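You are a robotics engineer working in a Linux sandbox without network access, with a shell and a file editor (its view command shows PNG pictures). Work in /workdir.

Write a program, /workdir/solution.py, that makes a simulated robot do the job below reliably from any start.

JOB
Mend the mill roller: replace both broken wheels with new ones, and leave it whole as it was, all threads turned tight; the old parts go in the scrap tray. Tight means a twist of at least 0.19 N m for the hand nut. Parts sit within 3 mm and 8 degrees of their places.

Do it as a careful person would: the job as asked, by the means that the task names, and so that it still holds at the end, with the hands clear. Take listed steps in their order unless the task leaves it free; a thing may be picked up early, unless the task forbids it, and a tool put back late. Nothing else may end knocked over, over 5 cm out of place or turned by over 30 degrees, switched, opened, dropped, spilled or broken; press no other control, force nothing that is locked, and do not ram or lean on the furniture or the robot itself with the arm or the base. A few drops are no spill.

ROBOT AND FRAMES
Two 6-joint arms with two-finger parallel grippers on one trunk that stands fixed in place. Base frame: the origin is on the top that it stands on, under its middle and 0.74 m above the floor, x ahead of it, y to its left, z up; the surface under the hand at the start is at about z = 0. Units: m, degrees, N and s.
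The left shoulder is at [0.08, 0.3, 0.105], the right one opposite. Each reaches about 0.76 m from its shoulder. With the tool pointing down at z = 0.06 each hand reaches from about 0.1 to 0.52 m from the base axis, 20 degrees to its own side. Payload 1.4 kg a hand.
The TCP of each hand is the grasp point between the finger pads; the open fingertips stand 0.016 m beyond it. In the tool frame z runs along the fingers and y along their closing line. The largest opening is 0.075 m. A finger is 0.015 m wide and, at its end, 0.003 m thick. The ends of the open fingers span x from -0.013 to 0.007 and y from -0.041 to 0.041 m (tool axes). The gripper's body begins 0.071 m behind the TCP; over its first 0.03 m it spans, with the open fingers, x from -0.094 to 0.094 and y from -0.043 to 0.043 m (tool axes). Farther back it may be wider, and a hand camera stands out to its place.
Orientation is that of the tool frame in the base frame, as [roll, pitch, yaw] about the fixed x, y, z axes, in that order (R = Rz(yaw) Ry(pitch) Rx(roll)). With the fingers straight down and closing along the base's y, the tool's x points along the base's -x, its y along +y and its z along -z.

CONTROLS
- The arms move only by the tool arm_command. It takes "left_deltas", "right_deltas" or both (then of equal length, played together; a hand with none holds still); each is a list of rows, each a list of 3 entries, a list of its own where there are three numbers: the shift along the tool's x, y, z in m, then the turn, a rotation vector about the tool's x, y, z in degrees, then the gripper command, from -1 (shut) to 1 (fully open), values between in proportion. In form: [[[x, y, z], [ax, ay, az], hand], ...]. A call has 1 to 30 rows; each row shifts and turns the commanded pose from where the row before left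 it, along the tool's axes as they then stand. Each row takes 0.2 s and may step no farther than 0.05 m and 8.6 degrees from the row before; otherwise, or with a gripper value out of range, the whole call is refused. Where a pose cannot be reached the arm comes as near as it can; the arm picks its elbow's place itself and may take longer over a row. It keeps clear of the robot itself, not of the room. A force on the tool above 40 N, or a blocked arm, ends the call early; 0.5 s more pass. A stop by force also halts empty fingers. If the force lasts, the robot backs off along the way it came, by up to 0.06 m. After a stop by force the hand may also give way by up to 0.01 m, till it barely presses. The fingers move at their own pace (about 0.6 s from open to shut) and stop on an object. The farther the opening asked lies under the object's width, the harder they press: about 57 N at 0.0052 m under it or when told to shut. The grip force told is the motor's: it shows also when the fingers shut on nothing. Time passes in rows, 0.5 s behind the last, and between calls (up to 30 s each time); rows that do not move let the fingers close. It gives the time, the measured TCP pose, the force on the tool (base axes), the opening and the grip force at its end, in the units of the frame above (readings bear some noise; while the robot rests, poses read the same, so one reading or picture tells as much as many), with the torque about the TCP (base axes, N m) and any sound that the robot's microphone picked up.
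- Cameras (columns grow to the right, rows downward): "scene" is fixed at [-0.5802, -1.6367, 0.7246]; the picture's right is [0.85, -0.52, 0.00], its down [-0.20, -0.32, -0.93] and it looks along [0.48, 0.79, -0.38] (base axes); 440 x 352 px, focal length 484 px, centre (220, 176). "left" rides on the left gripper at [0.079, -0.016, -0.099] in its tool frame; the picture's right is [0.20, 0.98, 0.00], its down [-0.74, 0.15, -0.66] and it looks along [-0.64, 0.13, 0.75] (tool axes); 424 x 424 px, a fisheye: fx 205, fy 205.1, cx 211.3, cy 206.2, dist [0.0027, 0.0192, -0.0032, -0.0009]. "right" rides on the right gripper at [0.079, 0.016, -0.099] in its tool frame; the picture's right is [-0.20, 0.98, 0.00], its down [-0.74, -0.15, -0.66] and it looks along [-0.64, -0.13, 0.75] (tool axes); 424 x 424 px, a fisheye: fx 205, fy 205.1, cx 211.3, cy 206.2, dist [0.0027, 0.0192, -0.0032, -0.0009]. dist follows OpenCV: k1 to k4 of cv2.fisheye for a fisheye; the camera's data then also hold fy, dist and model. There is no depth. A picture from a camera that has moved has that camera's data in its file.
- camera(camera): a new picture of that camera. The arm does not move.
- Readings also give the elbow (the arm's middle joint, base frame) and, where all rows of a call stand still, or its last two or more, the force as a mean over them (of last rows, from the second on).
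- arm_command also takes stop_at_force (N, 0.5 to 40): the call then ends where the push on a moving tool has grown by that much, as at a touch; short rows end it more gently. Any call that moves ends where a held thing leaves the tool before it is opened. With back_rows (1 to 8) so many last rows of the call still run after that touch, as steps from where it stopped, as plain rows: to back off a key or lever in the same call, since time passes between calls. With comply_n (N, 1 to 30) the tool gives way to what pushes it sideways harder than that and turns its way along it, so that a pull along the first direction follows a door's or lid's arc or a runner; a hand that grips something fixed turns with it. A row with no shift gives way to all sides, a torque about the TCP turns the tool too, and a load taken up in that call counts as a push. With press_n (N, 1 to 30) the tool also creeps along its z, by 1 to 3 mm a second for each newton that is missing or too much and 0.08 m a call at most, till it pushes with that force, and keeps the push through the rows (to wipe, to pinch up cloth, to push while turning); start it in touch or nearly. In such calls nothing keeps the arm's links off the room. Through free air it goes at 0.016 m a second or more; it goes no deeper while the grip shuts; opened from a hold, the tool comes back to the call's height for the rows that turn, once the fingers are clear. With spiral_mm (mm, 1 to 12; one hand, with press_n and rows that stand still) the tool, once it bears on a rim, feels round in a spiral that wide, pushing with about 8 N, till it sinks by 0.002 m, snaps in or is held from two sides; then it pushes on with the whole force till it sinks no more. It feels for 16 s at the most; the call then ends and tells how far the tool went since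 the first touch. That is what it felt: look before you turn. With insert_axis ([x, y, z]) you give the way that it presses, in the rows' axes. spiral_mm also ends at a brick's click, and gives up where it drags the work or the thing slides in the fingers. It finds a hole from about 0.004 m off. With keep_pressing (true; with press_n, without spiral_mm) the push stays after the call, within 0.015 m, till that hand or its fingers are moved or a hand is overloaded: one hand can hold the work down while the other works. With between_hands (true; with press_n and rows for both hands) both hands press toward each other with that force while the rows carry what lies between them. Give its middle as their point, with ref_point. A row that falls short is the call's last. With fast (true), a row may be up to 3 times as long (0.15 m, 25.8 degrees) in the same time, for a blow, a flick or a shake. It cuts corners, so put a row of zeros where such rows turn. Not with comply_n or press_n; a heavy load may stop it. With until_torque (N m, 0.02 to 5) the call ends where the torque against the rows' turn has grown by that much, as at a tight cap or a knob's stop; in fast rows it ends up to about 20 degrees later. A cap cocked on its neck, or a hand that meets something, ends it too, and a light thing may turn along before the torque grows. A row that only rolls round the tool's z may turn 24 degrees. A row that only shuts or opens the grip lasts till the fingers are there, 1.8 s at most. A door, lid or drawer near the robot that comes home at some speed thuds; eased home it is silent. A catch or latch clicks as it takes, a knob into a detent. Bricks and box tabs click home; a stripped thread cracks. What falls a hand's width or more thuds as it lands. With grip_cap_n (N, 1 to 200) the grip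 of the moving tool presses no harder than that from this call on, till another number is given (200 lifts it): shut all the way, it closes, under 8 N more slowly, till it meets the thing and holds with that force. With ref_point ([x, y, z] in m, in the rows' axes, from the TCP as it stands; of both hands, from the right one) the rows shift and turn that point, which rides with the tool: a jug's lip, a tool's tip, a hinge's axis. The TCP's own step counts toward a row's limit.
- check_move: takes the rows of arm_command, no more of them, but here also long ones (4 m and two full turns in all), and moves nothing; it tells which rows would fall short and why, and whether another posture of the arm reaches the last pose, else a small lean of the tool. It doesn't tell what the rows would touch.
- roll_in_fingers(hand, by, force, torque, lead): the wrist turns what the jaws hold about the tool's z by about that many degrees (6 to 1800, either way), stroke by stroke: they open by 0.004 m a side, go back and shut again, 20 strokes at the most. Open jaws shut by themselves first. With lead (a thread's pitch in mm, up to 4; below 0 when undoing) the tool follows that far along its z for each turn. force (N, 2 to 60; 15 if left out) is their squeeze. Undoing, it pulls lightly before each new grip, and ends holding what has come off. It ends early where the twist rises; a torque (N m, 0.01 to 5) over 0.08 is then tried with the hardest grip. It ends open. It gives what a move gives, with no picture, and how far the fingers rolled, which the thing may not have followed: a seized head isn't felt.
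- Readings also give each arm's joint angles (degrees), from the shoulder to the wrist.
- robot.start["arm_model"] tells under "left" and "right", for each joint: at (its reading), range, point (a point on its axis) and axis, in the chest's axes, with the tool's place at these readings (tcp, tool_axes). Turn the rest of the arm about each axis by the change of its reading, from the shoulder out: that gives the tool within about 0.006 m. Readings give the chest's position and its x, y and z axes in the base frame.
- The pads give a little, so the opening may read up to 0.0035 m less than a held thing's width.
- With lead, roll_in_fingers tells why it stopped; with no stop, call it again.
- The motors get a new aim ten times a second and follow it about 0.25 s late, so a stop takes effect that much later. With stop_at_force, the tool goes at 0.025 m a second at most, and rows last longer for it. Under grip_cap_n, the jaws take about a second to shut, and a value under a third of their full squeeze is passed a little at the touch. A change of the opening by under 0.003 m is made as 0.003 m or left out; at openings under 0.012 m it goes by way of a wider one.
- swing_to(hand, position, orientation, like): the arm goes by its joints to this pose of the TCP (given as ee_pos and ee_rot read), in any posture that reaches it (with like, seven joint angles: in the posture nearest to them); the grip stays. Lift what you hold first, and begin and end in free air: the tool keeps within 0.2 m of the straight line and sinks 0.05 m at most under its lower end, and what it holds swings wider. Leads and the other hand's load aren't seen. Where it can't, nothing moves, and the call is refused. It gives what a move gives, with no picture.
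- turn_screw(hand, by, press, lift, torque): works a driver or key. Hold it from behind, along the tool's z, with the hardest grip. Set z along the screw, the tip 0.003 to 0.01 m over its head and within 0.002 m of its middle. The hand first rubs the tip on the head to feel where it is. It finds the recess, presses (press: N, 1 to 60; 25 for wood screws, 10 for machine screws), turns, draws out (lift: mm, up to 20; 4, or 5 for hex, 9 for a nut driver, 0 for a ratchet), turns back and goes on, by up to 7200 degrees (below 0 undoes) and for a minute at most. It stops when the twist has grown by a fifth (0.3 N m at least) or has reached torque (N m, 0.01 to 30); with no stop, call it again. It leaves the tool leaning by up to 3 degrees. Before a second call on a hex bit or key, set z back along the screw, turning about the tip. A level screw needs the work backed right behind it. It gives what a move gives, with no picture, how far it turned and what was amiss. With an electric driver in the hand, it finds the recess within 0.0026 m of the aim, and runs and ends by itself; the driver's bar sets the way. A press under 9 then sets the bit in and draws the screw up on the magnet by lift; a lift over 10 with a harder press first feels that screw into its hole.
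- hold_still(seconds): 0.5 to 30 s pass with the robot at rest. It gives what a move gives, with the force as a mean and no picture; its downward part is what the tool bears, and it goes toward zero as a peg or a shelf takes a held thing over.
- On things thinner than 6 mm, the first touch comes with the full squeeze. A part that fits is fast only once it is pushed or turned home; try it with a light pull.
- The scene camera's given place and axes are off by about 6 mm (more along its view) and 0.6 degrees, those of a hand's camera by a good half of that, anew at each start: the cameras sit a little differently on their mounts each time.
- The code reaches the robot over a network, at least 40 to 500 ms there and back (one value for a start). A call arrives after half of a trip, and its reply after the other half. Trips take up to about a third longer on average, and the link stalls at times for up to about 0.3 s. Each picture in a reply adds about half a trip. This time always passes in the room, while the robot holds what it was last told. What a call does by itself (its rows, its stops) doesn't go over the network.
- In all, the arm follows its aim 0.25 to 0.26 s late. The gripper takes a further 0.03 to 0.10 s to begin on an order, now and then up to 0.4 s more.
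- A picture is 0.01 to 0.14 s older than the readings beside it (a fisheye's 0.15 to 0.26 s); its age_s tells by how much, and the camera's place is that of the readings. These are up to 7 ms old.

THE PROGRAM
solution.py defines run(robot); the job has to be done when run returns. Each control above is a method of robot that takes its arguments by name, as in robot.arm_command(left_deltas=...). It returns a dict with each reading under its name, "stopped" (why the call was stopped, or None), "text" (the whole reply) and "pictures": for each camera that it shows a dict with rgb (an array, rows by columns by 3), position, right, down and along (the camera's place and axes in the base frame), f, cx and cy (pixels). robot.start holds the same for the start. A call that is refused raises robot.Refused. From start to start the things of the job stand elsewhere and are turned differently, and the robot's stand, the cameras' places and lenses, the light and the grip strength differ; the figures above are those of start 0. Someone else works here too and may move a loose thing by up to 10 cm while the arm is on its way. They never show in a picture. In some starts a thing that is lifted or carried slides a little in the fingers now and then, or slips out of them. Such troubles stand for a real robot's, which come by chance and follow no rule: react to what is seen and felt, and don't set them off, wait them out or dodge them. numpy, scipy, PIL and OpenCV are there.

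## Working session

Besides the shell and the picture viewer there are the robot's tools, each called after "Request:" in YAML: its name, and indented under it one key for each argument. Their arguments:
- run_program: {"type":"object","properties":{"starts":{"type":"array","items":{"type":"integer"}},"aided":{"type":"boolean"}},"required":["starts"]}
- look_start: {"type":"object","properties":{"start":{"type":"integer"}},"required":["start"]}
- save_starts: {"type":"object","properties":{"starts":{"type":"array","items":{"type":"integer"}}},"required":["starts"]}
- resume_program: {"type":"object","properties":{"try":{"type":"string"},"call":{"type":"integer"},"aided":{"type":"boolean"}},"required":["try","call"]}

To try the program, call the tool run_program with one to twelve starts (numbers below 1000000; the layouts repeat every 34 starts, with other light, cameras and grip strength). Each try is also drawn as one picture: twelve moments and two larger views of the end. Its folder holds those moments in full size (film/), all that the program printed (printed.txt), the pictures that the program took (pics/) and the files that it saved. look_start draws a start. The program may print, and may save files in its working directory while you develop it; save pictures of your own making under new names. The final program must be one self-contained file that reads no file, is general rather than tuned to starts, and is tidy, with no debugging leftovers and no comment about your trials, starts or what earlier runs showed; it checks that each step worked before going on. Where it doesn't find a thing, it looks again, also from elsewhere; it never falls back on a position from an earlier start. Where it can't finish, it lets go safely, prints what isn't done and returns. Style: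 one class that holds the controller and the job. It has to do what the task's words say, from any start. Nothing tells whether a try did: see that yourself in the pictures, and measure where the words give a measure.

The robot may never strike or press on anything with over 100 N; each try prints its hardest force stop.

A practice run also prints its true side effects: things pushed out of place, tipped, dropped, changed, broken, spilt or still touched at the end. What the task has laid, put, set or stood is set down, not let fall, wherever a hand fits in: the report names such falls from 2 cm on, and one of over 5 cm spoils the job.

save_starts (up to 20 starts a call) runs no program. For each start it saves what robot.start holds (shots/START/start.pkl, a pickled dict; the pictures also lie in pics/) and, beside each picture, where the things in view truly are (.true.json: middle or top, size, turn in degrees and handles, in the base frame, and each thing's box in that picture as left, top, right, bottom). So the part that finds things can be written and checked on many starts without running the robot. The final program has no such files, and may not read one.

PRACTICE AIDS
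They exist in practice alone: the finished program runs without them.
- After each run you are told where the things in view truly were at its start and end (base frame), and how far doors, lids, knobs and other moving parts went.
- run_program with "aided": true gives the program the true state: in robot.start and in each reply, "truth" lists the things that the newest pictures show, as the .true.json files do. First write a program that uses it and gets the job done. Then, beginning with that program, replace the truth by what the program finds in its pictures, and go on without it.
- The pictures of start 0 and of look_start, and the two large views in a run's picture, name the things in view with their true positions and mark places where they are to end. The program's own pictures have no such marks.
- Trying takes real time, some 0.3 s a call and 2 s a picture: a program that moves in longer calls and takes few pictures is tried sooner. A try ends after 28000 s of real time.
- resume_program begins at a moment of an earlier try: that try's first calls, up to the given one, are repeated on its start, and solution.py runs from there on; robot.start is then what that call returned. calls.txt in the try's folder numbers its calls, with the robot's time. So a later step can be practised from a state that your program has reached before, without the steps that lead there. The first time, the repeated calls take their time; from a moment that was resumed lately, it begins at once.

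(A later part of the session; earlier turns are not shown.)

Request:
run_program:
  starts: [68018,68020,68021,68022,68023,68025,68026,68027,68029,68030,68032,102002]

```text
start 68018: the program ran to its end; ended at 1242 s after 613 calls; force stops 0; side effects: none; picture: runs/085_start68018/film.png
truly, at the start (base frame, m): crusher wheel middle [0.225, -0.2, 0.034], turned -90.0 degrees; spacer middle [0.225, -0.2, 0.048], turned -90.0 degrees; crusher wheel middle [0.225, -0.2, 0.061], turned -90.0 degrees; spacer middle [0.225, -0.2, 0.075], turned -90.0 degrees; crusher wheel middle [0.134, -0.204, 0.009], turned -57.0 degrees; spacer middle [0.225, -0.2, 0.101], turned -90.0 degrees; crusher wheel middle [0.27, -0.032, 0.009], turned 5.0 degrees; spacer middle [0.225, -0.2, 0.128], turned -90.0 degrees; drive gear middle [0.225, -0.2, 0.141], turned -90.0 degrees; hand nut middle [0.223, -0.2, 0.163], turned -90.0 degrees; broken wheel middle [0.225, -0.2, 0.088], turned -90.0 degrees; broken wheel middle [0.225, -0.2, 0.115], turned -90.0 degrees; scrap top [0.19, -0.5, 0.004], turned -90.0 degrees; apple mill hopper middle [0.5, 0.24, 0.072], turned -82.0 degrees; leaflet middle [0.422, -0.559, 0.133], turned -75.0 degrees; scrap tray middle [0.19, -0.5, 0.015], turned -90.0 degrees
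truly, at the end (base frame, m): crusher wheel middle [0.225, -0.2, 0.034], turned -90.0 degrees; spacer middle [0.225, -0.2, 0.048], turned -90.0 degrees; crusher wheel middle [0.225, -0.2, 0.061], turned -90.0 degrees; spacer middle [0.225, -0.2, 0.075], turned -90.0 degrees; crusher wheel middle [0.225, -0.2, 0.088], turned -1.0 degrees; spacer middle [0.225, -0.2, 0.101], turned -91.0 degrees; crusher wheel middle [0.225, -0.2, 0.115], turned 0.0 degrees; spacer middle [0.225, -0.2, 0.128], turned -90.0 degrees; drive gear middle [0.225, -0.2, 0.141], turned -89.0 degrees; hand nut middle [0.223, -0.2, 0.163], turned -103.0 degrees; broken wheel middle [0.193, -0.466, 0.013], turned 159.0 degrees; broken wheel middle [0.193, -0.536, 0.013], turned 164.0 degrees; scrap top [0.19, -0.5, 0.004], turned -90.0 degrees; scrap tray middle [0.19, -0.5, 0.015], turned -90.0 degrees; apple mill hopper middle [0.5, 0.24, 0.072], turned -82.0 degrees
The roller is mended.

start 68020: the program ran to its end; ended at 1071 s after 567 calls; force stops 0; side effects: none; picture: runs/085_start68020/film.png
truly, at the start (base frame, m): crusher wheel middle [0.225, -0.2, 0.034], turned -90.0 degrees; crusher wheel middle [0.225, -0.2, 0.061], turned -90.0 degrees; crusher wheel middle [0.371, 0.017, 0.009], turned -169.0 degrees; broken wheel middle [0.225, -0.2, 0.088], turned -90.0 degrees; broken wheel middle [0.225, -0.2, 0.115], turned -90.0 degrees; apple mill hopper middle [0.5, 0.24, 0.072], turned -82.0 degrees; leaflet middle [0.434, -0.521, 0.133], turned -79.0 degrees; scrap tray middle [0.19, -0.5, 0.015], turned -90.0 degrees
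truly, at the end (base frame, m): crusher wheel middle [0.225, -0.2, 0.034], turned -90.0 degrees; crusher wheel middle [0.225, -0.2, 0.061], turned -90.0 degrees; crusher wheel middle [0.225, -0.2, 0.115], turned 180.0 degrees; crusher wheel middle [0.225, -0.2, 0.088], turned 0.0 degrees; drive gear middle [0.225, -0.2, 0.141], turned -89.0 degrees; hand nut middle [0.225, -0.202, 0.163], turned 7.0 degrees; scrap tray middle [0.19, -0.5, 0.015], turned -90.0 degrees; leaflet middle [0.434, -0.521, 0.133], turned -79.0 degrees
The roller is mended.

start 68021: the program ran to its end; ended at 1028 s after 580 calls; force stops 0; side effects: none; picture: runs/085_start68021/film.png
truly, at the start (base frame, m): crusher wheel middle [0.225, -0.2, 0.034], turned -90.0 degrees; crusher wheel middle [0.225, -0.2, 0.061], turned -90.0 degrees; crusher wheel middle [0.382, -0.219, 0.009], turned -63.0 degrees; crusher wheel middle [0.239, 0.038, 0.009], turned 154.0 degrees; spacer middle [0.225, -0.2, 0.128], turned -90.0 degrees; drive gear middle [0.225, -0.2, 0.141], turned -90.0 degrees; hand nut middle [0.223, -0.2, 0.163], turned -90.0 degrees; broken wheel middle [0.225, -0.2, 0.088], turned -90.0 degrees; broken wheel middle [0.225, -0.2, 0.115], turned -90.0 degrees; scrap top [0.19, -0.5, 0.004], turned -90.0 degrees; apple mill hopper middle [0.5, 0.24, 0.072], turned -82.0 degrees; leaflet middle [0.421, -0.571, 0.133], turned -104.0 degrees; scrap tray middle [0.19, -0.5, 0.015], turned -90.0 degrees
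truly, at the end (base frame, m): crusher wheel middle [0.225, -0.2, 0.034], turned -89.0 degrees; crusher wheel middle [0.225, -0.2, 0.061], turned -89.0 degrees; spacer middle [0.225, -0.2, 0.075], turned -89.0 degrees; crusher wheel middle [0.225, -0.2, 0.115], turned -90.0 degrees; spacer middle [0.225, -0.2, 0.101], turned -90.0 degrees; crusher wheel middle [0.225, -0.2, 0.088], turned 90.0 degrees; spacer middle [0.225, -0.2, 0.128], turned -90.0 degrees; drive gear middle [0.225, -0.2, 0.141], turned -89.0 degrees; hand nut middle [0.223, -0.2, 0.163], turned -95.0 degrees; broken wheel middle [0.196, -0.539, 0.013], turned 151.0 degrees; broken wheel middle [0.193, -0.467, 0.013], turned 160.0 degrees; scrap top [0.19, -0.5, 0.004], turned -90.0 degrees; scrap tray middle [0.19, -0.5, 0.015], turned -90.0 degrees; apple mill hopper middle [0.5, 0.24, 0.072], turned -82.0 degrees
Trying again: the spacer is not seen where it was
The roller is mended.

start 68022: the program ran to its end; ended at 1012 s after 572 calls; force stops 0; side effects: none; picture: runs/085_start68022/film.png
truly, at the start (base frame, m): crusher wheel middle [0.225, -0.2, 0.034], turned -90.0 degrees; crusher wheel middle [0.225, -0.2, 0.061], turned -90.0 degrees; crusher wheel middle [0.321, -0.116, 0.009], turned 5.0 degrees; drive gear middle [0.225, -0.2, 0.141], turned -90.0 degrees; hand nut middle [0.223, -0.2, 0.163], turned -90.0 degrees; broken wheel middle [0.225, -0.2, 0.088], turned -90.0 degrees; broken wheel middle [0.225, -0.2, 0.115], turned -90.0 degrees; scrap top [0.19, -0.5, 0.004], turned -90.0 degrees; apple mill hopper middle [0.5, 0.24, 0.072], turned -82.0 degrees; leaflet middle [0.468, -0.483, 0.133], turned -75.0 degrees; scrap tray middle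 [0.19, -0.5, 0.015], turned -90.0 degrees
truly, at the end (base frame, m): crusher wheel middle [0.225, -0.2, 0.034], turned -90.0 degrees; crusher wheel middle [0.225, -0.2, 0.061], turned -90.0 degrees; crusher wheel middle [0.225, -0.2, 0.115], turned -1.0 degrees; crusher wheel middle [0.225, -0.2, 0.088], turned -1.0 degrees; drive gear middle [0.225, -0.2, 0.141], turned -89.0 degrees; hand nut middle [0.224, -0.201, 0.163], turned -37.0 degrees; scrap tray middle [0.19, -0.5, 0.015], turned -90.0 degrees; leaflet middle [0.468, -0.483, 0.133], turned -75.0 degrees; apple mill hopper middle [0.5, 0.24, 0.072], turned -82.0 degrees
The roller is mended.

start 68023: the program ran to its end; ended at 979 s after 566 calls; force stops 0; side effects: none; picture: runs/085_start68023/film.png
truly, at the start (base frame, m): crusher wheel middle [0.225, -0.2, 0.034], turned -90.0 degrees; crusher wheel middle [0.225, -0.2, 0.061], turned -90.0 degrees; crusher wheel middle [0.134, 0.075, 0.009], turned -143.0 degrees; crusher wheel middle [0.292, -0.055, 0.009], turned 37.0 degrees; drive gear middle [0.225, -0.2, 0.141], turned -90.0 degrees; hand nut middle [0.223, -0.2, 0.163], turned -90.0 degrees; broken wheel middle [0.225, -0.2, 0.088], turned -90.0 degrees; broken wheel middle [0.225, -0.2, 0.115], turned -90.0 degrees; scrap top [0.19, -0.5, 0.004], turned -90.0 degrees; leaflet middle [0.45, -0.42, 0.133], turned -109.0 degrees; apple mill hopper middle [0.5, 0.24, 0.072], turned -82.0 degrees; scrap tray middle [0.19, -0.5, 0.015], turned -90.0 degrees
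truly, at the end (base frame, m): crusher wheel middle [0.225, -0.2, 0.034], turned -89.0 degrees; crusher wheel middle [0.225, -0.2, 0.061], turned -89.0 degrees; crusher wheel middle [0.225, -0.2, 0.088], turned -180.0 degrees; crusher wheel middle [0.225, -0.2, 0.115], turned 0.0 degrees; drive gear middle [0.225, -0.2, 0.141], turned -89.0 degrees; hand nut middle [0.225, -0.202, 0.163], turned 9.0 degrees; broken wheel middle [0.191, -0.537, 0.013], turned 153.0 degrees; broken wheel middle [0.19, -0.465, 0.013], turned 149.0 degrees; scrap top [0.19, -0.5, 0.004], turned -90.0 degrees; leaflet middle [0.45, -0.42, 0.133], turned -109.0 degrees; scrap tray middle [0.19, -0.5, 0.015], turned -90.0 degrees; apple mill hopper middle [0.5, 0.24, 0.072], turned -82.0 degrees
The roller is mended.

start 68025: the program ran to its end; ended at 1001 s after 553 calls; force stops 0; side effects: none; picture: runs/085_start68025/film.png
truly, at the start (base frame, m): crusher wheel middle [0.225, -0.2, 0.034], turned -90.0 degrees; spacer middle [0.225, -0.2, 0.048], turned -90.0 degrees; crusher wheel middle [0.225, -0.2, 0.061], turned -90.0 degrees; spacer middle [0.225, -0.2, 0.075], turned -90.0 degrees; spacer middle [0.225, -0.2, 0.101], turned -90.0 degrees; crusher wheel middle [0.266, 0.192, 0.009], turned -172.0 degrees; spacer middle [0.225, -0.2, 0.128], turned -90.0 degrees; drive gear middle [0.225, -0.2, 0.141], turned -90.0 degrees; hand nut middle [0.223, -0.2, 0.163], turned -90.0 degrees; broken wheel middle [0.225, -0.2, 0.088], turned -90.0 degrees; broken wheel middle [0.225, -0.2, 0.115], turned -90.0 degrees; scrap top [0.19, -0.5, 0.004], turned -90.0 degrees; apple mill hopper middle [0.5, 0.24, 0.072], turned -82.0 degrees; leaflet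 middle [0.409, -0.495, 0.133], turned -93.0 degrees; scrap tray middle [0.19, -0.5, 0.015], turned -90.0 degrees
truly, at the end (base frame, m): crusher wheel middle [0.225, -0.2, 0.034], turned -90.0 degrees; spacer middle [0.225, -0.2, 0.048], turned -90.0 degrees; crusher wheel middle [0.225, -0.2, 0.061], turned -90.0 degrees; spacer middle [0.225, -0.2, 0.075], turned -89.0 degrees; crusher wheel middle [0.225, -0.2, 0.115], turned -91.0 degrees; spacer middle [0.225, -0.2, 0.101], turned -91.0 degrees; crusher wheel middle [0.225, -0.2, 0.088], turned -180.0 degrees; spacer middle [0.225, -0.2, 0.128], turned -91.0 degrees; drive gear middle [0.225, -0.2, 0.141], turned -89.0 degrees; hand nut middle [0.224, -0.201, 0.163], turned -35.0 degrees; broken wheel middle [0.197, -0.464, 0.013], turned 155.0 degrees; broken wheel middle [0.196, -0.535, 0.013], turned 150.0 degrees; scrap top [0.19, -0.5, 0.004], turned -90.0 degrees; leaflet middle [0.409, -0.495, 0.133], turned -93.0 degrees; scrap tray middle [0.19, -0.5, 0.015], turned -90.0 degrees; apple mill hopper middle [0.5, 0.24, 0.072], turned -82.0 degrees
The roller is mended.

start 68026: the program ran to its end; ended at 963 s after 557 calls; force stops 0; side effects: none; picture: runs/085_start68026/film.png
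truly, at the start (base frame, m): crusher wheel middle [0.225, -0.2, 0.034], turned -90.0 degrees; spacer middle [0.225, -0.2, 0.048], turned -90.0 degrees; crusher wheel middle [0.225, -0.2, 0.061], turned -90.0 degrees; spacer middle [0.225, -0.2, 0.075], turned -90.0 degrees; crusher wheel middle [0.152, 0.166, 0.009], turned 4.0 degrees; spacer middle [0.225, -0.2, 0.101], turned -90.0 degrees; spacer middle [0.225, -0.2, 0.128], turned -90.0 degrees; drive gear middle [0.225, -0.2, 0.141], turned -90.0 degrees; hand nut middle [0.223, -0.2, 0.163], turned -90.0 degrees; broken wheel middle [0.225, -0.2, 0.088], turned -90.0 degrees; broken wheel middle [0.225, -0.2, 0.115], turned -90.0 degrees; scrap top [0.19, -0.5, 0.004], turned -90.0 degrees; leaflet middle [0.49, -0.318, 0.133], turned -92.0 degrees; apple mill hopper middle [0.5, 0.24, 0.072], turned -82.0 degrees; scrap tray middle [0.19, -0.5, 0.015], turned -90.0 degrees
truly, at the end (base frame, m): crusher wheel middle [0.225, -0.2, 0.034], turned -90.0 degrees; spacer middle [0.225, -0.2, 0.048], turned -90.0 degrees; crusher wheel middle [0.225, -0.2, 0.061], turned -90.0 degrees; spacer middle [0.225, -0.2, 0.075], turned -90.0 degrees; crusher wheel middle [0.225, -0.2, 0.088], turned -90.0 degrees; spacer middle [0.225, -0.2, 0.101], turned -90.0 degrees; crusher wheel middle [0.225, -0.2, 0.115], turned 0.0 degrees; spacer middle [0.225, -0.2, 0.128], turned -90.0 degrees; drive gear middle [0.225, -0.2, 0.141], turned -89.0 degrees; hand nut middle [0.224, -0.202, 0.163], turned -26.0 degrees; broken wheel middle [0.195, -0.466, 0.013], turned 157.0 degrees; broken wheel middle [0.195, -0.537, 0.013], turned 162.0 degrees; scrap top [0.19, -0.5, 0.004], turned -90.0 degrees; leaflet middle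 [0.49, -0.318, 0.133], turned -92.0 degrees; scrap tray middle [0.19, -0.5, 0.015], turned -90.0 degrees; apple mill hopper middle [0.5, 0.24, 0.072], turned -82.0 degrees
The roller is mended.

start 68027: the program ran to its end; ended at 1119 s after 572 calls; force stops 0; side effects: none; picture: runs/085_start68027/film.png
truly, at the start (base frame, m): crusher wheel middle [0.225, -0.15, 0.034], turned -90.0 degrees; crusher wheel middle [0.225, -0.15, 0.061], turned -90.0 degrees; crusher wheel middle [0.013, -0.12, 0.009], turned 15.0 degrees; crusher wheel middle [0.347, 0.052, 0.009], turned -173.0 degrees; drive gear middle [0.225, -0.15, 0.141], turned -90.0 degrees; hand nut middle [0.223, -0.15, 0.163], turned -90.0 degrees; broken wheel middle [0.225, -0.15, 0.088], turned -90.0 degrees; broken wheel middle [0.225, -0.15, 0.115], turned -90.0 degrees; apple mill hopper middle [0.5, 0.29, 0.072], turned -82.0 degrees; leaflet middle [0.506, -0.4, 0.133], turned -85.0 degrees; scrap tray middle [0.19, -0.45, 0.015], turned -90.0 degrees
truly, at the end (base frame, m): crusher wheel middle [0.225, -0.15, 0.034], turned -90.0 degrees; crusher wheel middle [0.225, -0.15, 0.061], turned -90.0 degrees; crusher wheel middle [0.225, -0.15, 0.088], turned 0.0 degrees; crusher wheel middle [0.225, -0.15, 0.115], turned 180.0 degrees; drive gear middle [0.225, -0.15, 0.141], turned -89.0 degrees; hand nut middle [0.223, -0.15, 0.163], turned -81.0 degrees; scrap tray middle [0.19, -0.45, 0.015], turned -90.0 degrees; leaflet middle [0.506, -0.4, 0.133], turned -85.0 degrees; apple mill hopper middle [0.5, 0.29, 0.072], turned -82.0 degrees
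Trying again: the new wheel is not seen where it was
The roller is mended.

start 68029: the program ran to its end; ended at 1067 s after 565 calls; force stops 0; side effects: none; picture: runs/085_start68029/film.png
truly, at the start (base frame, m): crusher wheel middle [0.225, -0.2, 0.034], turned -90.0 degrees; crusher wheel middle [0.225, -0.2, 0.061], turned -90.0 degrees; crusher wheel middle [0.146, 0.021, 0.009], turned -130.0 degrees; crusher wheel middle [0.407, -0.015, 0.009], turned -122.0 degrees; drive gear middle [0.225, -0.2, 0.141], turned -90.0 degrees; hand nut middle [0.223, -0.2, 0.163], turned -90.0 degrees; broken wheel middle [0.225, -0.2, 0.088], turned -90.0 degrees; broken wheel middle [0.225, -0.2, 0.115], turned -90.0 degrees; scrap top [0.19, -0.5, 0.004], turned -90.0 degrees; leaflet middle [0.419, -0.384, 0.133], turned -105.0 degrees; apple mill hopper middle [0.5, 0.24, 0.072], turned -82.0 degrees; scrap tray middle [0.19, -0.5, 0.015], turned -90.0 degrees
truly, at the end (base frame, m): crusher wheel middle [0.225, -0.2, 0.034], turned -90.0 degrees; crusher wheel middle [0.225, -0.2, 0.061], turned -90.0 degrees; crusher wheel middle [0.225, -0.2, 0.088], turned 180.0 degrees; crusher wheel middle [0.225, -0.2, 0.115], turned -90.0 degrees; drive gear middle [0.225, -0.2, 0.141], turned -89.0 degrees; hand nut middle [0.224, -0.199, 0.163], turned -127.0 degrees; broken wheel middle [0.192, -0.537, 0.013], turned 150.0 degrees; broken wheel middle [0.191, -0.466, 0.013], turned 129.0 degrees; scrap top [0.19, -0.5, 0.004], turned -90.0 degrees; leaflet middle [0.419, -0.384, 0.133], turned -105.0 degrees; scrap tray middle [0.19, -0.5, 0.015], turned -90.0 degrees; apple mill hopper middle [0.5, 0.24, 0.072], turned -82.0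 degrees
Trying again: the new wheel is not seen where it was
The roller is mended.

start 68030: the program ran to its end; ended at 1142 s after 609 calls; force stops 0; side effects: none; picture: runs/085_start68030/film.png
truly, at the start (base frame, m): crusher wheel middle [0.225, -0.15, 0.034], turned -90.0 degrees; crusher wheel middle [0.225, -0.15, 0.061], turned -90.0 degrees; crusher wheel middle [0.369, -0.048, 0.009], turned 70.0 degrees; broken wheel middle [0.225, -0.15, 0.088], turned -90.0 degrees; scrap top [0.19, -0.45, 0.004], turned -90.0 degrees; apple mill hopper middle [0.5, 0.29, 0.072], turned -82.0 degrees; leaflet middle [0.428, -0.529, 0.133], turned -83.0 degrees; scrap tray middle [0.19, -0.45, 0.015], turned -90.0 degrees
truly, at the end (base frame, m): crusher wheel middle [0.225, -0.15, 0.034], turned -90.0 degrees; crusher wheel middle [0.225, -0.15, 0.061], turned -90.0 degrees; crusher wheel middle [0.225, -0.15, 0.115], turned 90.0 degrees; crusher wheel middle [0.225, -0.15, 0.088], turned -90.0 degrees; drive gear middle [0.225, -0.15, 0.141], turned -90.0 degrees; hand nut middle [0.224, -0.151, 0.163], turned -49.0 degrees; scrap tray middle [0.19, -0.45, 0.015], turned -90.0 degrees; apple mill hopper middle [0.5, 0.29, 0.072], turned -82.0 degrees
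Trying again: the broken wheel slipped out of the fingers
Trying again: the gear slipped out of the fingers
Trying again: the gear is not seen where it was
Trying again: the gear was missed by the fingers
Trying again: the gear slipped out of the fingers
The roller is mended.

start 68032: the program ran to its end; ended at 1131 s after 625 calls; force stops 0; side effects: none; picture: runs/085_start68032/film.png
truly, at the start (base frame, m): crusher wheel middle [0.225, -0.2, 0.034], turned -90.0 degrees; spacer middle [0.225, -0.2, 0.048], turned -90.0 degrees; crusher wheel middle [0.225, -0.2, 0.061], turned -90.0 degrees; spacer middle [0.225, -0.2, 0.075], turned -90.0 degrees; crusher wheel middle [0.147, 0.189, 0.009], turned -65.0 degrees; spacer middle [0.225, -0.2, 0.101], turned -90.0 degrees; crusher wheel middle [0.02, -0.107, 0.009], turned 125.0 degrees; spacer middle [0.225, -0.2, 0.128], turned -90.0 degrees; drive gear middle [0.225, -0.2, 0.141], turned -90.0 degrees; hand nut middle [0.223, -0.2, 0.163], turned -90.0 degrees; broken wheel middle [0.225, -0.2, 0.088], turned -90.0 degrees; broken wheel middle [0.225, -0.2, 0.115], turned -90.0 degrees; scrap top [0.19, -0.5, 0.004], turned -90.0 degrees; leaflet middle [0.478, -0.354, 0.133], turned -103.0 degrees; apple mill hopper middle [0.5, 0.24, 0.072], turned -82.0 degrees; scrap tray middle [0.19, -0.5, 0.015], turned -90.0 degrees
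truly, at the end (base frame, m): crusher wheel middle [0.225, -0.2, 0.035], turned -90.0 degrees; spacer middle [0.225, -0.2, 0.048], turned -90.0 degrees; crusher wheel middle [0.225, -0.2, 0.061], turned -90.0 degrees; spacer middle [0.225, -0.2, 0.075], turned -90.0 degrees; crusher wheel middle [0.161, 0.27, 0.009], turned -67.0 degrees; spacer middle [0.121, -0.092, 0.005], turned -60.0 degrees; crusher wheel middle [0.02, -0.107, 0.009], turned 125.0 degrees; spacer middle [0.188, 0.037, 0.005], turned -50.0 degrees; drive gear middle [0.296, -0.027, 0.008], turned -68.0 degrees; hand nut middle [0.203, -0.06, 0.014], turned -137.0 degrees; broken wheel middle [0.191, -0.465, 0.013], turned 158.0 degrees; broken wheel middle [0.191, -0.532, 0.013], turned 163.0 degrees; scrap top [0.19, -0.5, 0.004], turned -90.0 degrees; leaflet middle [0.478, -0.354, 0.133], turned -103.0 degrees; scrap tray middle [0.19, -0.5, 0.015], turned -90.0 degrees; apple mill hopper middle [0.5, 0.24, 0.072], turned -82.0 degrees
Trying again: the broken wheel slipped out of the fingers
Trying again: the new wheel is not seen where it was
Trying again: the new wheel can't be reached
Trying again: the new wheel can't be reached
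Trying again: the new wheel can't be reached
Trying again: the new wheel can't be reached
Trying again: the new wheel can't be reached
Trying again: the new wheel can't be reached
Trying again: the new wheel can't be reached
Trying again: the new wheel can't be reached
Trying again: the new wheel can't be reached
Trying again: the new wheel can't be reached
Trying again: the new wheel can't be reached
Not done: put on the new wheel, put on the spacer, put on the new wheel, put on the spacer, put on the gear, put on the hand nut.

start 102002: the program ran to its end; ended at 983 s after 558 calls; force stops 0; side effects: none; picture: runs/085_start102002/film.png
truly, at the start (base frame, m): crusher wheel middle [0.194, 0.159, 0.034], turned 45.0 degrees; crusher wheel middle [0.194, 0.159, 0.061], turned 45.0 degrees; crusher wheel middle [0.093, 0.054, 0.009], turned -16.0 degrees; crusher wheel middle [0.235, -0.048, 0.009], turned 17.0 degrees; drive gear middle [0.194, 0.159, 0.141], turned 45.0 degrees; hand nut middle [0.196, 0.158, 0.163], turned 45.0 degrees; broken wheel middle [0.194, 0.159, 0.088], turned 45.0 degrees; broken wheel middle [0.194, 0.159, 0.115], turned 45.0 degrees; scrap top [0.431, 0.346, 0.004], turned 45.0 degrees; scrap tray middle [0.431, 0.346, 0.015], turned 45.0 degrees; leaflet middle [0.248, 0.577, 0.133], turned 30.0 degrees
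truly, at the end (base frame, m): crusher wheel middle [0.195, 0.159, 0.034], turned 45.0 degrees; crusher wheel middle [0.195, 0.159, 0.061], turned 45.0 degrees; crusher wheel middle [0.194, 0.16, 0.105], turned 45.0 degrees; spacer middle [0.141, 0.22, 0.005], turned 169.0 degrees; crusher wheel middle [0.195, 0.159, 0.088], turned 44.0 degrees; drive gear middle [0.194, 0.159, 0.131], turned 45.0 degrees; hand nut middle [0.196, 0.159, 0.163], turned 95.0 degrees; broken wheel middle [0.413, 0.322, 0.013], turned 109.0 degrees; broken wheel middle [0.461, 0.375, 0.013], turned 115.0 degrees; scrap top [0.431, 0.346, 0.004], turned 45.0 degrees; scrap tray middle [0.431, 0.346, 0.015], turned 45.0 degrees
The roller is mended.
```

```bash
cd /workdir && wc -l src/*.py && cat src/g_job.py
```

```text
  200 src/a_geometry.py
  212 src/b_edges.py
  186 src/c_models.py
  182 src/cc_colours.py
   67 src/cd_calibration.py
  172 src/d_space.py
  250 src/e_motion.py
  175 src/f_seeing.py
  481 src/g_job.py
 1925 total

    # ------------------------------------------------------------ taking and putting

    def shaft_lift(self, height):
        """How far a part has to stay level on its way from this height off the shaft."""
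        return max(ENTRY - height, 0.02)

    def grasps(self, kind, pose, blocks, lift):
        """The strain of each way (heading, lean) to hold a part at this pose, the easiest first."""
        return sorted((cost + self.strain(grasp(kind, pose, *way), blocks, kind.opening, lift), *way)
                      for cost, *way in ways_to_hold(kind, pose, azimuth(self.hand, pose[0])))

    def mountings(self, part, hold):
        """The strain of each tool pose that seats a part which is held like this, the easiest first."""
        blocks, gap = self.blocks([self.roller, part]), part.kind.opening
        tools = [compose(level_pose(self.roller[0], yaw_of(self.roller) + quarter, part.seat), invert(hold))
                 for quarter in range(0, 360, 15 if part.kind is HAND_NUT else 90)]
        lift = self.shaft_lift(part.seat)
        return sorted(((self.strain(tool, blocks, gap, lift), tool) for tool in tools), key=lambda pair: pair[0])

    def best_grasp(self, part, to_mount):
        """The heading and lean that suit both the part's place and, if it can be, the roller."""
        mounted = self.is_mounted(part)
        blocks = self.blocks([part, self.roller] if mounted else [part])
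        lift = self.shaft_lift(part.pose[0][2]) if mounted else LIFT
        best = (math.inf,)
        for strain, heading, lean in self.grasps(part.kind, part.pose, blocks, lift):
            if strain >= best[0]:
                break
            if to_mount:
                hold = compose(invert(grasp(part.kind, part.pose, heading, lean)), part.pose)
                strain += min(self.mountings(part, hold)[0][0], REGRASP)
            best = min(best, (strain, heading, lean))
        if best[0] >= 1000:
            self.lose(part, "can't be reached")
        return best[1:]

    def seize(self, part, pose, lift):
        """Goes down to this grasp from above it, shuts the fingers on the part and lifts it."""
        kind = part.kind
        aim = shifted(pose, 0.0045 * UP) if kind.on_ledge else pose
        self.move(aim, stride=0.012, rest=1)
        self.settle(aim)
        if apart(self.tool(), aim)[0] > 0.004:
            self.barred.append(aim)
        else:
            if kind.on_ledge:
                self.fingers(kind.width + kind.slack + 0.003)
                self.press(2, rows=5)
                part.pose = shifted(part.pose, np.clip((self.tool()[0] - pose[0])[2], -0.004, 0.004) * UP)
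            if abs(self.fingers(0, GRIP_FORCE) - kind.width) < kind.slack:
                self.take(part)
            else:
                self.fingers(kind.opening)
        self.rise(pose, lift, stride=0.012, rest=1)
        if not self.held:
            self.lose(part, "was missed by the fingers")

    def take(self, part):
        """Notes how a part sits in the shut fingers, which have drawn it to their middle."""
        position, axes = compose(invert(self.tool()), part.pose)
        self.held, part.hold = part, (position * [1, 0, 1], axes)

    def take_off(self, part, to_mount):
        """Draws the topmost part off the shaft."""
        lift = HOVER - part.pose[0][2]
        pose = grasp(part.kind, part.pose, *self.best_grasp(part, to_mount))
        above = self.eased(shifted(pose, lift * UP))
        self.fingers(part.kind.opening)
        self.travel(above, rest=1)
        self.settle(above, MM)
        self.seize(part, pose, lift)

    def pick(self, part, to_mount):
        """Takes a loose part, aiming by a picture from above it and another from close by.

        If they don't show it clearly, the next try will look from elsewhere.
        """
        self.fingers(part.kind.opening)
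        lookouts = []
        for height in (LIFT, LIFT / 2):
            way = self.best_grasp(part, to_mount and part.exact and not part.kind.tilt)
            self.travel(shifted(grasp(part.kind, part.pose, *way), height * UP))
            view = self.note(self.look())
            lookouts.append(self.tool())
            pose = self.locate(view, part.kind, [part.pose], 0.006, 6) if part.exact else None
            if height == LIFT and (pose is None or pose[0][2] < -0.006):
                pose = self.locate_anew(view, part)
                self.fingers(part.kind.opening)
            if pose is None:
                self.barred += lookouts
                self.lose(part, "is not seen where it was")
            part.pose, part.exact = levelled(pose) if pose[1][2, 2] > 0.99 else pose, True
        self.seize(part, grasp(part.kind, part.pose, *way), LIFT)
        if part.kind.tilt and way[1] in TIPPING_LEANS:
            part.kind, part.hold = tipped(part.kind, part.hold, way[1])

    def take_up(self, part, to_mount):
        if not self.is_mounted(part):
            self.pick(part, to_mount)
        elif part.kind is HAND_NUT:
            self.unscrew(part)
        else:
            self.take_off(part, to_mount)

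    def let_go(self, height):
        """Opens the fingers round a part that stands at this height."""
        part, self.held = self.held, None
        part.pose, part.exact = levelled(compose(self.tool(), part.hold), height), not part.kind.tilt
        part.kind = part.upright if part.kind.tilt else part.kind
        self.fingers(float(self.read("finger_gap")) + 0.014)

    def easiest_tool(self, place):
        """The strain and tool pose of the easiest way to stand the held part at this place.

        A fallen nut is laid across the arm's reach, where the wrist can lean far to take it again.
        """
        kind, hold, blocks = self.held.kind, self.held.hold, self.blocks()
        usual = azimuth(self.hand, place) - heading_of(compose(level_pose(place), invert(hold)))
        options, fallen_nut = [], kind.tilt and kind.colour is is_blue
        for roll in (-85, 85) if fallen_nut else around(90, 15):
            pose = place, about_z(usual + roll)
            tool = compose(pose, invert(hold))
            strain = self.strain(tool, blocks, kind.opening, LIFT)
            if fallen_nut:
                strain += self.grasps(kind, pose, blocks, LIFT)[0][0]
            elif kind.tilt:
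                strain += self.risk(shifted(tool, pose[1] @ ROLL_OVER), blocks, kind.opening)
            options.append((strain, tool))
        return min(options, key=lambda option: option[0])

    def roll_over(self):
        """Lays a disc that stands on its edge flat on the table; it pivots between the lightly shut fingers."""
        self.fingers(0, PIVOT_FORCE)
        way = ROLL_OVER[0] * compose(self.tool(), self.held.hold)[1][:, 0]
        self.press(6, poses=[shifted(self.tool(), share * way) for share in np.linspace(0, 1, 16)])

    def set_down(self, tool, floor):
        self.move(shifted(tool, 0.009 * UP), stride=0.015, rest=1)
        self.settle(shifted(tool, 0.009 * UP), 2 * MM, 1)
        self.press(4)
        if self.held.kind.tilt == 90 and self.held.upright.upturned:
            self.roll_over()
        self.let_go(floor)
        self.rise(self.tool(), 0.05)

    def is_free(self, place):
        others = [part.pose[0] for part in self.parts if part.pose is not None and part is not self.held]
        return (chart_value(self.chart, self.chart.bare, place) > self.held.kind.radius + 0.018
                and all(np.linalg.norm((place - other)[:2]) > 0.085 for other in others))

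    def remoteness(self, place):
        """Grows as a place lies far from the roller or from easy reach, or near the table's edge."""
        radius = np.linalg.norm(place - FOOT[self.hand])
        aside = azimuth(self.hand, place) - azimuth(self.hand, self.roller[0])
        return ((radius - 0.27) / 0.06) ** 2 + (aside / 50) ** 2 + edge_risk(place)

    def park(self):
        """Stands the held part on a bare piece of the table; a hand that leans far stays before the arm."""
        fan = grid(around(100 if self.held.kind.tilt else 130, 5), np.arange(0.18, 0.46, 0.02))
        places = [FOOT[self.hand] + about_z(direction) @ [radius, 0, 0] for direction, radius in fan]
        for _ in range(6):
            best = (math.inf,)
            for place in sorted(places, key=self.remoteness):
                cost = self.remoteness(place)
                if cost < best[0] and self.is_free(place):
                    strain, tool = self.easiest_tool(place)
                    crowding = max(0, 1 - chart_value(self.chart, self.chart.bare, place) / 0.07) * 4
                    best = min(best, (cost + 2 * strain + crowding, place, tool), key=lambda option: option[0])
            if best[0] >= 1000:
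                self.survey(0.2, 15)
                continue
            _, place, tool = best
            self.travel(shifted(tool, LIFT * UP))
            self.note(self.look())
            if self.is_free(place):
                return self.set_down(tool, 0.0)
        raise RuntimeError("there is no room on the table")

    def scrap(self):
        """Lays the held wheel in the empty half of the tray."""
        for survey in SURVEYS:
            if self.tray is not None:
                halves = [self.tray[0] + side * 0.035 * self.tray[1][:, 0] + TRAY_FLOOR * UP for side in (-1, 1)]
                options = [(*self.easiest_tool(place), place) for place in halves if self.is_tray_floor(place)]
                if options:
                    _, tool, place = min(options, key=lambda option: option[0])
                    self.travel(shifted(tool, LIFT * UP))
                    self.note(self.look())
                    if self.is_tray_floor(place):
                        return self.set_down(tool, TRAY_FLOOR)
            self.survey(*survey)
        raise RuntimeError("no room in the scrap tray was found")

    def is_tray_floor(self, place):
        points = place + np.concatenate([ring(radius, 16)[0] for radius in (0.012, 0.02, 0.03)])
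        return is_red(chart_value(self.chart, self.chart.tint, points)).mean() > 0.8

    def is_in_tray(self, part):
        return self.tray is not None and (np.abs(compose(invert(self.tray), part.pose)[0][:2]) < TRAY[:2]).all()

    def hover_over_shaft(self, part, doubted):
        """Holds the part over the shaft; False if it has to be taken anew.

        The hold as it was taken is truer than its picture, unless that differs much or the hold is doubted.
        A part that can't be made out in the fingers is taken anew once, and then put on by feel.
        """
        for _ in range(3):
            strain, seated = self.mountings(part, part.hold)[0]
            if strain >= REGRASP:
                return False
            self.travel(self.eased(shifted(seated, (HOVER - part.seat) * UP)))
            hold = self.seen_hold(part)
            if hold is None:
                part.times_unseen += 1
                return part.times_unseen > 1
            distance, angle = apart(hold, part.hold)
            if distance < 0.0035 and angle < 6 and not doubted:
                return True
            part.hold, doubted = hold, False
        return False

    def height_of(self, part):
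        return compose(self.tool(), part.hold)[0][2]

    def slide_on(self, part):
        """Slides the held part down the shaft to its seat; False if it has to be taken anew."""
        for twist in (0, 3, -3):
            if not self.hover_over_shaft(part, twist != 0):
                return False
            seated = swung(self.mountings(part, part.hold)[0][1], self.roller[0], twist)
            self.settle(shifted(seated, (HOVER - 0.006 - part.seat) * UP), 0.8 * MM)
            over_square = shifted(seated, (ENTRY - part.seat) * UP)
            self.move(over_square, stride=0.008, rest=1)
            self.settle(over_square, tries=2)
            self.press(6, rows=10)
            if self.height_of(part) > SHAFT_TOP - 0.005:
                self.press(8, rows=4, spiral_mm=3)
            if self.height_of(part) < SHAFT_TOP - 0.005:
                if self.height_of(part) > part.seat + 0.008:
                    self.send(self.steps([shifted(seated, 0.005 * UP)], 0.005) + [STILL], stop_at_force=15)
                self.press(6)
                if self.height_of(part) < part.seat + 0.003:
                    self.let_go(part.seat)
                    part.pose = levelled(self.roller, part.seat)
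                    self.rise(self.tool(), HOVER - part.seat, stride=0.02)
                    return True
            self.rise(self.tool(), HOVER - self.height_of(part), stride=0.012)
        return False

    # ------------------------------------------------------------ the hand nut

    def free_swing(self, tool, rise):
        """The widest range of headings through which this tool pose can be swung round the shaft."""
        blocks = self.blocks([self.roller])
        headings = azimuth(self.hand, self.roller[0]) + around(85, 2.5)
        poses = [swung(tool, self.roller[0], heading - heading_of(tool)) for heading in headings]
        free = [max(self.risk(shifted(pose, lift * UP), blocks, NUT_OPENING) for lift in (0, rise)) < 4
                for pose in poses]
        return max((headings[run][[0, -1]] for run in ndimage.find_objects(ndimage.label(free)[0])),
                   key=np.ptp, default=headings[[0, 0]])

    def nut_range(self):
        """The lean and the headings between which the hand can best turn the nut."""
        options = []
        for lean in LEANS[LEANS.index(10):]:
            swings = [self.free_swing(grasp(HAND_NUT, level_pose(self.roller[0], 0, NUT_SEAT), heading, lean), 0.015)
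                      for heading in (0, 36)]
            low, high = max(swing[0] for swing in swings), min(swing[1] for swing in swings)
            options.append((high - low - 2 * abs(lean - 15), lean, low, high))
        _, lean, low, high = max(options)
        if high - low < 37:
            raise RuntimeError("there is no room to turn the hand nut")
        return lean, low, high

    def nut_grasp(self, nut, lean, near):
        """The grasp whose heading is nearest to this one; the nut is held along a lobe or against one."""
        return grasp(HAND_NUT, nut.pose, near + wrap(yaw_of(nut.pose) - near, 36), lean)

    def swing(self, angle, lead=0.0):
        """The poses of the tool on its way round the shaft, along a thread of this lead."""
        return [shifted(swung(self.tool(), self.roller[0], part), part / 360 * lead * UP)
                for part in np.linspace(0, angle, 2 + int(abs(angle) / 7.2))[1:]]

    def sight_nut(self, nut):
        """Takes the nut's turn and height on its thread from a picture, and refines the shaft's place by it."""
        pose = self.locate(self.look(), HAND_NUT, [nut.pose], 0.0024, 18, (1, 1, 1.5, 0.5, 0.5, 5))
        if pose is not None:
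            shift = 0.2 * (pose[0] - self.roller[0]) * [1, 1, 0]
            self.roller = shifted(self.roller, shift)
            for part in filter(self.is_mounted, self.parts):
                part.pose = shifted(part.pose, shift)
            nut.pose = level_pose(self.roller[0], yaw_of(pose), np.clip(pose[0][2], NUT_SEAT, STUD_TOP))

    def grip_nut(self, nut, lean, near):
        """Swings the open fingers round the nut to this heading or so, and shuts them on it."""
        aim = self.nut_grasp(nut, lean, near)
        self.move(*self.swing(self.turn_left(heading_of(aim)))[:-1], aim, rest=2)
        self.sight_nut(nut)
        self.settle(self.nut_grasp(nut, lean, heading_of(aim)), 1.2 * MM, 2)
        if abs(self.fingers(0, NUT_FORCE) - HAND_NUT.width) > 0.005:
            self.leave_nut()
            self.lose(nut, "was missed by the fingers")

    def turn_nut(self, nut, angle, rest=0, **options):
        """Turns the gripped nut along its thread; tells why it was stopped, if so."""
        start = self.tool()
        stopped = self.send(self.steps(self.swing(angle, PITCH)) + [STILL] * rest, **options)
        turned = angle + wrap(heading_of(self.tool()) - heading_of(start) - angle)
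        nut.pose = level_pose(self.roller[0], yaw_of(nut.pose) + turned, nut.pose[0][2] + turned / 360 * PITCH)
        return stopped

    def turn_left(self, heading):
        """The turn from the tool's heading to this one."""
        return wrap(heading - heading_of(self.tool()))

    def nut_is_free(self):
        """Pulls lightly at the gripped nut; if the thread holds, the hand comes back.

        If the first pull tells nothing, the wrist may be at its end, so the next ones may lean outward.
        """
        start, pulled = self.tool()[0][2], 0.0
        for pull in (0.005, 0.004, 0.004):
            aim = shifted(self.tool(), pull * UP)
            self.send(self.steps([self.eased(aim) if pulled else aim]) + [STILL] * 2)
            pulled += pull
            risen, force = self.tool()[0][2] - start, -self.read("force")[2]
            if risen > 0.55 * pulled and force < 8:
                return True
            if risen < 0.65 * pulled and force > 8:
                break
        if risen > 0.005:
            return True
        self.move(shifted(self.tool(), -pulled * UP))
        return False

    def reach_nut(self, nut, lean):
        """Brings the open fingers down round the nut from above."""
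        pose = self.nut_grasp(nut, lean, azimuth(self.hand, self.roller[0]))
        self.fingers(NUT_OPENING)
        if np.linalg.norm((self.tool()[0] - pose[0])[:2]) > 0.02:
            above = self.eased(shifted(pose, 0.035 * UP))
            self.travel(above)
            self.settle(above, MM)
            self.move(pose, stride=0.012)

    def leave_nut(self):
        self.fingers(NUT_OPENING)
        self.move(*self.swing(self.turn_left(azimuth(self.hand, self.roller[0]))))
        self.rise(self.tool(), 0.04, stride=0.015)

    def unscrew(self, nut):
        lean, low, high = self.nut_range()
        self.reach_nut(nut, lean)
        for _ in range(STROKES):
            self.grip_nut(nut, lean, low + 18)
            self.turn_nut(nut, self.turn_left(high), rest=1)
            hold = compose(invert(self.tool()), nut.pose)
            if nut.pose[0][2] > NUT_SEAT + 0.005 and self.nut_is_free():
                nut.pose = compose(self.tool(), hold)
                self.take(nut)
                return self.rise(self.tool(), 0.015, stride=0.01)
            self.fingers(NUT_OPENING)
        raise RuntimeError("the hand nut does not come off")

    def start_thread(self, nut):
        """Sets the held nut on the stud and turns it until the thread holds it; it takes only when well centred."""
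        for attempt, offset in enumerate([np.zeros(3), *ring(0.0015, 4)[0]]):
            if not self.hover_over_shaft(nut, attempt == 2):
                return False
            centre = self.roller[0] + offset
            level = compose(level_pose(centre, 0, STUD_TOP), invert(nut.hold))
            low, high = self.free_swing(level, 0.008)
            poses = [swung(level, centre, heading - heading_of(level))
                     for heading in np.linspace(high, low, 2 + int((high - low) / 20))]
            self.move(shifted(poses[0], 0.008 * UP), rest=1)
            self.settle(shifted(poses[0], 0.004 * UP))
            self.press(4)
            for pose in poses[1:]:
                self.press(4, rows=2, poses=[shifted(pose, (self.tool()[0] - pose[0]) * UP)])
            nut.pose = level_pose(self.roller[0], yaw_of(compose(self.tool(), nut.hold)), STUD_TOP)
            if not self.nut_is_free():
                self.held = None
                return True
            self.rise(self.tool(), 0.004)
        return False

    def tighten(self, nut):
        """Runs the nut down its thread and turns it on until it takes well over the twist asked for."""
        lean, low, high = self.nut_range()
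        self.reach_nut(nut, lean)
        running = [0.1]
        for _ in range(STROKES):
            self.grip_nut(nut, lean, high - 18)
            if not self.turn_nut(nut, self.turn_left(low), rest=1, until_torque=0.2):
                running.append(self.read("ft_torque")[2])
            elif nut.pose[0][2] < NUT_SEAT + 0.003:
                self.fingers(0)
                while self.turn_left(low) < -3:
                    self.turn_nut(nut, -3, rest=2)
                    if self.read("ft_torque")[2] > max(np.median(running), 0.1) + TIGHT:
                        return self.leave_nut()
            self.fingers(NUT_OPENING)
        raise RuntimeError("the hand nut does not get tight")

    # ------------------------------------------------------------ the job

    def take_stock(self):
        """Looks over the table for the new wheels, the tray and whatever stands in the way."""
        self.survey(*SURVEYS[0])
        for part in self.parts:
            self.find(part)
        return True

    def remove(self, part):
        """Takes a part off the roller, and lays it in the tray or on the table."""
        broken = part.kind.colour is is_rusty
        if not self.held:
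            self.find(part)
            if broken and self.is_in_tray(part):
                return True
            self.take_up(part, False)
        if broken:
            self.scrap()
            self.note(self.look())
            if self.is_tray_floor(part.pose[0]):
                self.lose(part, "is not in the tray")
        else:
            self.park()
        return True

    def mount(self, part):
        """Puts a part on the roller; if it had fallen over or doesn't go on, it is set down to be taken anew."""
        self.find(part)
        if not self.is_seated(part):
            if not self.held:
                self.take_up(part, True)
            if part.kind.tilt or not (self.start_thread if part.kind is HAND_NUT else self.slide_on)(part):
                self.park()
                return False
        if part.kind is HAND_NUT:
            self.tighten(part)
        return True

    def withdraw(self):
        """Sets down what is still held, and takes the hand up and away from the work."""
        if self.held:
            self.park()
        self.fingers(FULL_GAP)
        if self.roller is not None:
            self.travel(self.perch(azimuth(self.hand, self.roller[0]), 0.18, 0.28))
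        return True

    def persist(self, step):
        """Tries a step until it tells that it is done; False if it can't be done."""
        for _ in range(12):
            try:
                if step():
                    return True
            except (InterruptedError, self.robot.Refused) as trouble:
                print(f"Trying again: {trouble}")
            except RuntimeError as trouble:
                print(f"Giving up: {trouble}")
                break
        return False

    def mend(self):
        pile, new_wheels = self.parts[:len(PILE)], self.parts[len(PILE):]
        rebuilt = sorted([part for part in pile if part.kind is not OLD_WHEEL] + new_wheels, key=lambda part: part.seat)
        tasks = [("raise the arms", self.raise_arms), ("find the roller", self.find_roller),
                 ("find the new wheels", self.take_stock),
                 *((f"take off the {part.kind.name}", partial(self.remove, part)) for part in pile),
                 *((f"put on the {part.kind.name}", partial(self.mount, part)) for part in rebuilt)]
        while tasks and self.persist(tasks[0][1]):
            del tasks[0]
        left = [name for name, _ in tasks] + ([] if self.persist(self.withdraw) else ["take the hand clear"])
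        print(f"Not done: {', '.join(left)}." if left else "The roller is mended.")


def run(robot):
    RollerRepair(robot).mend()
```

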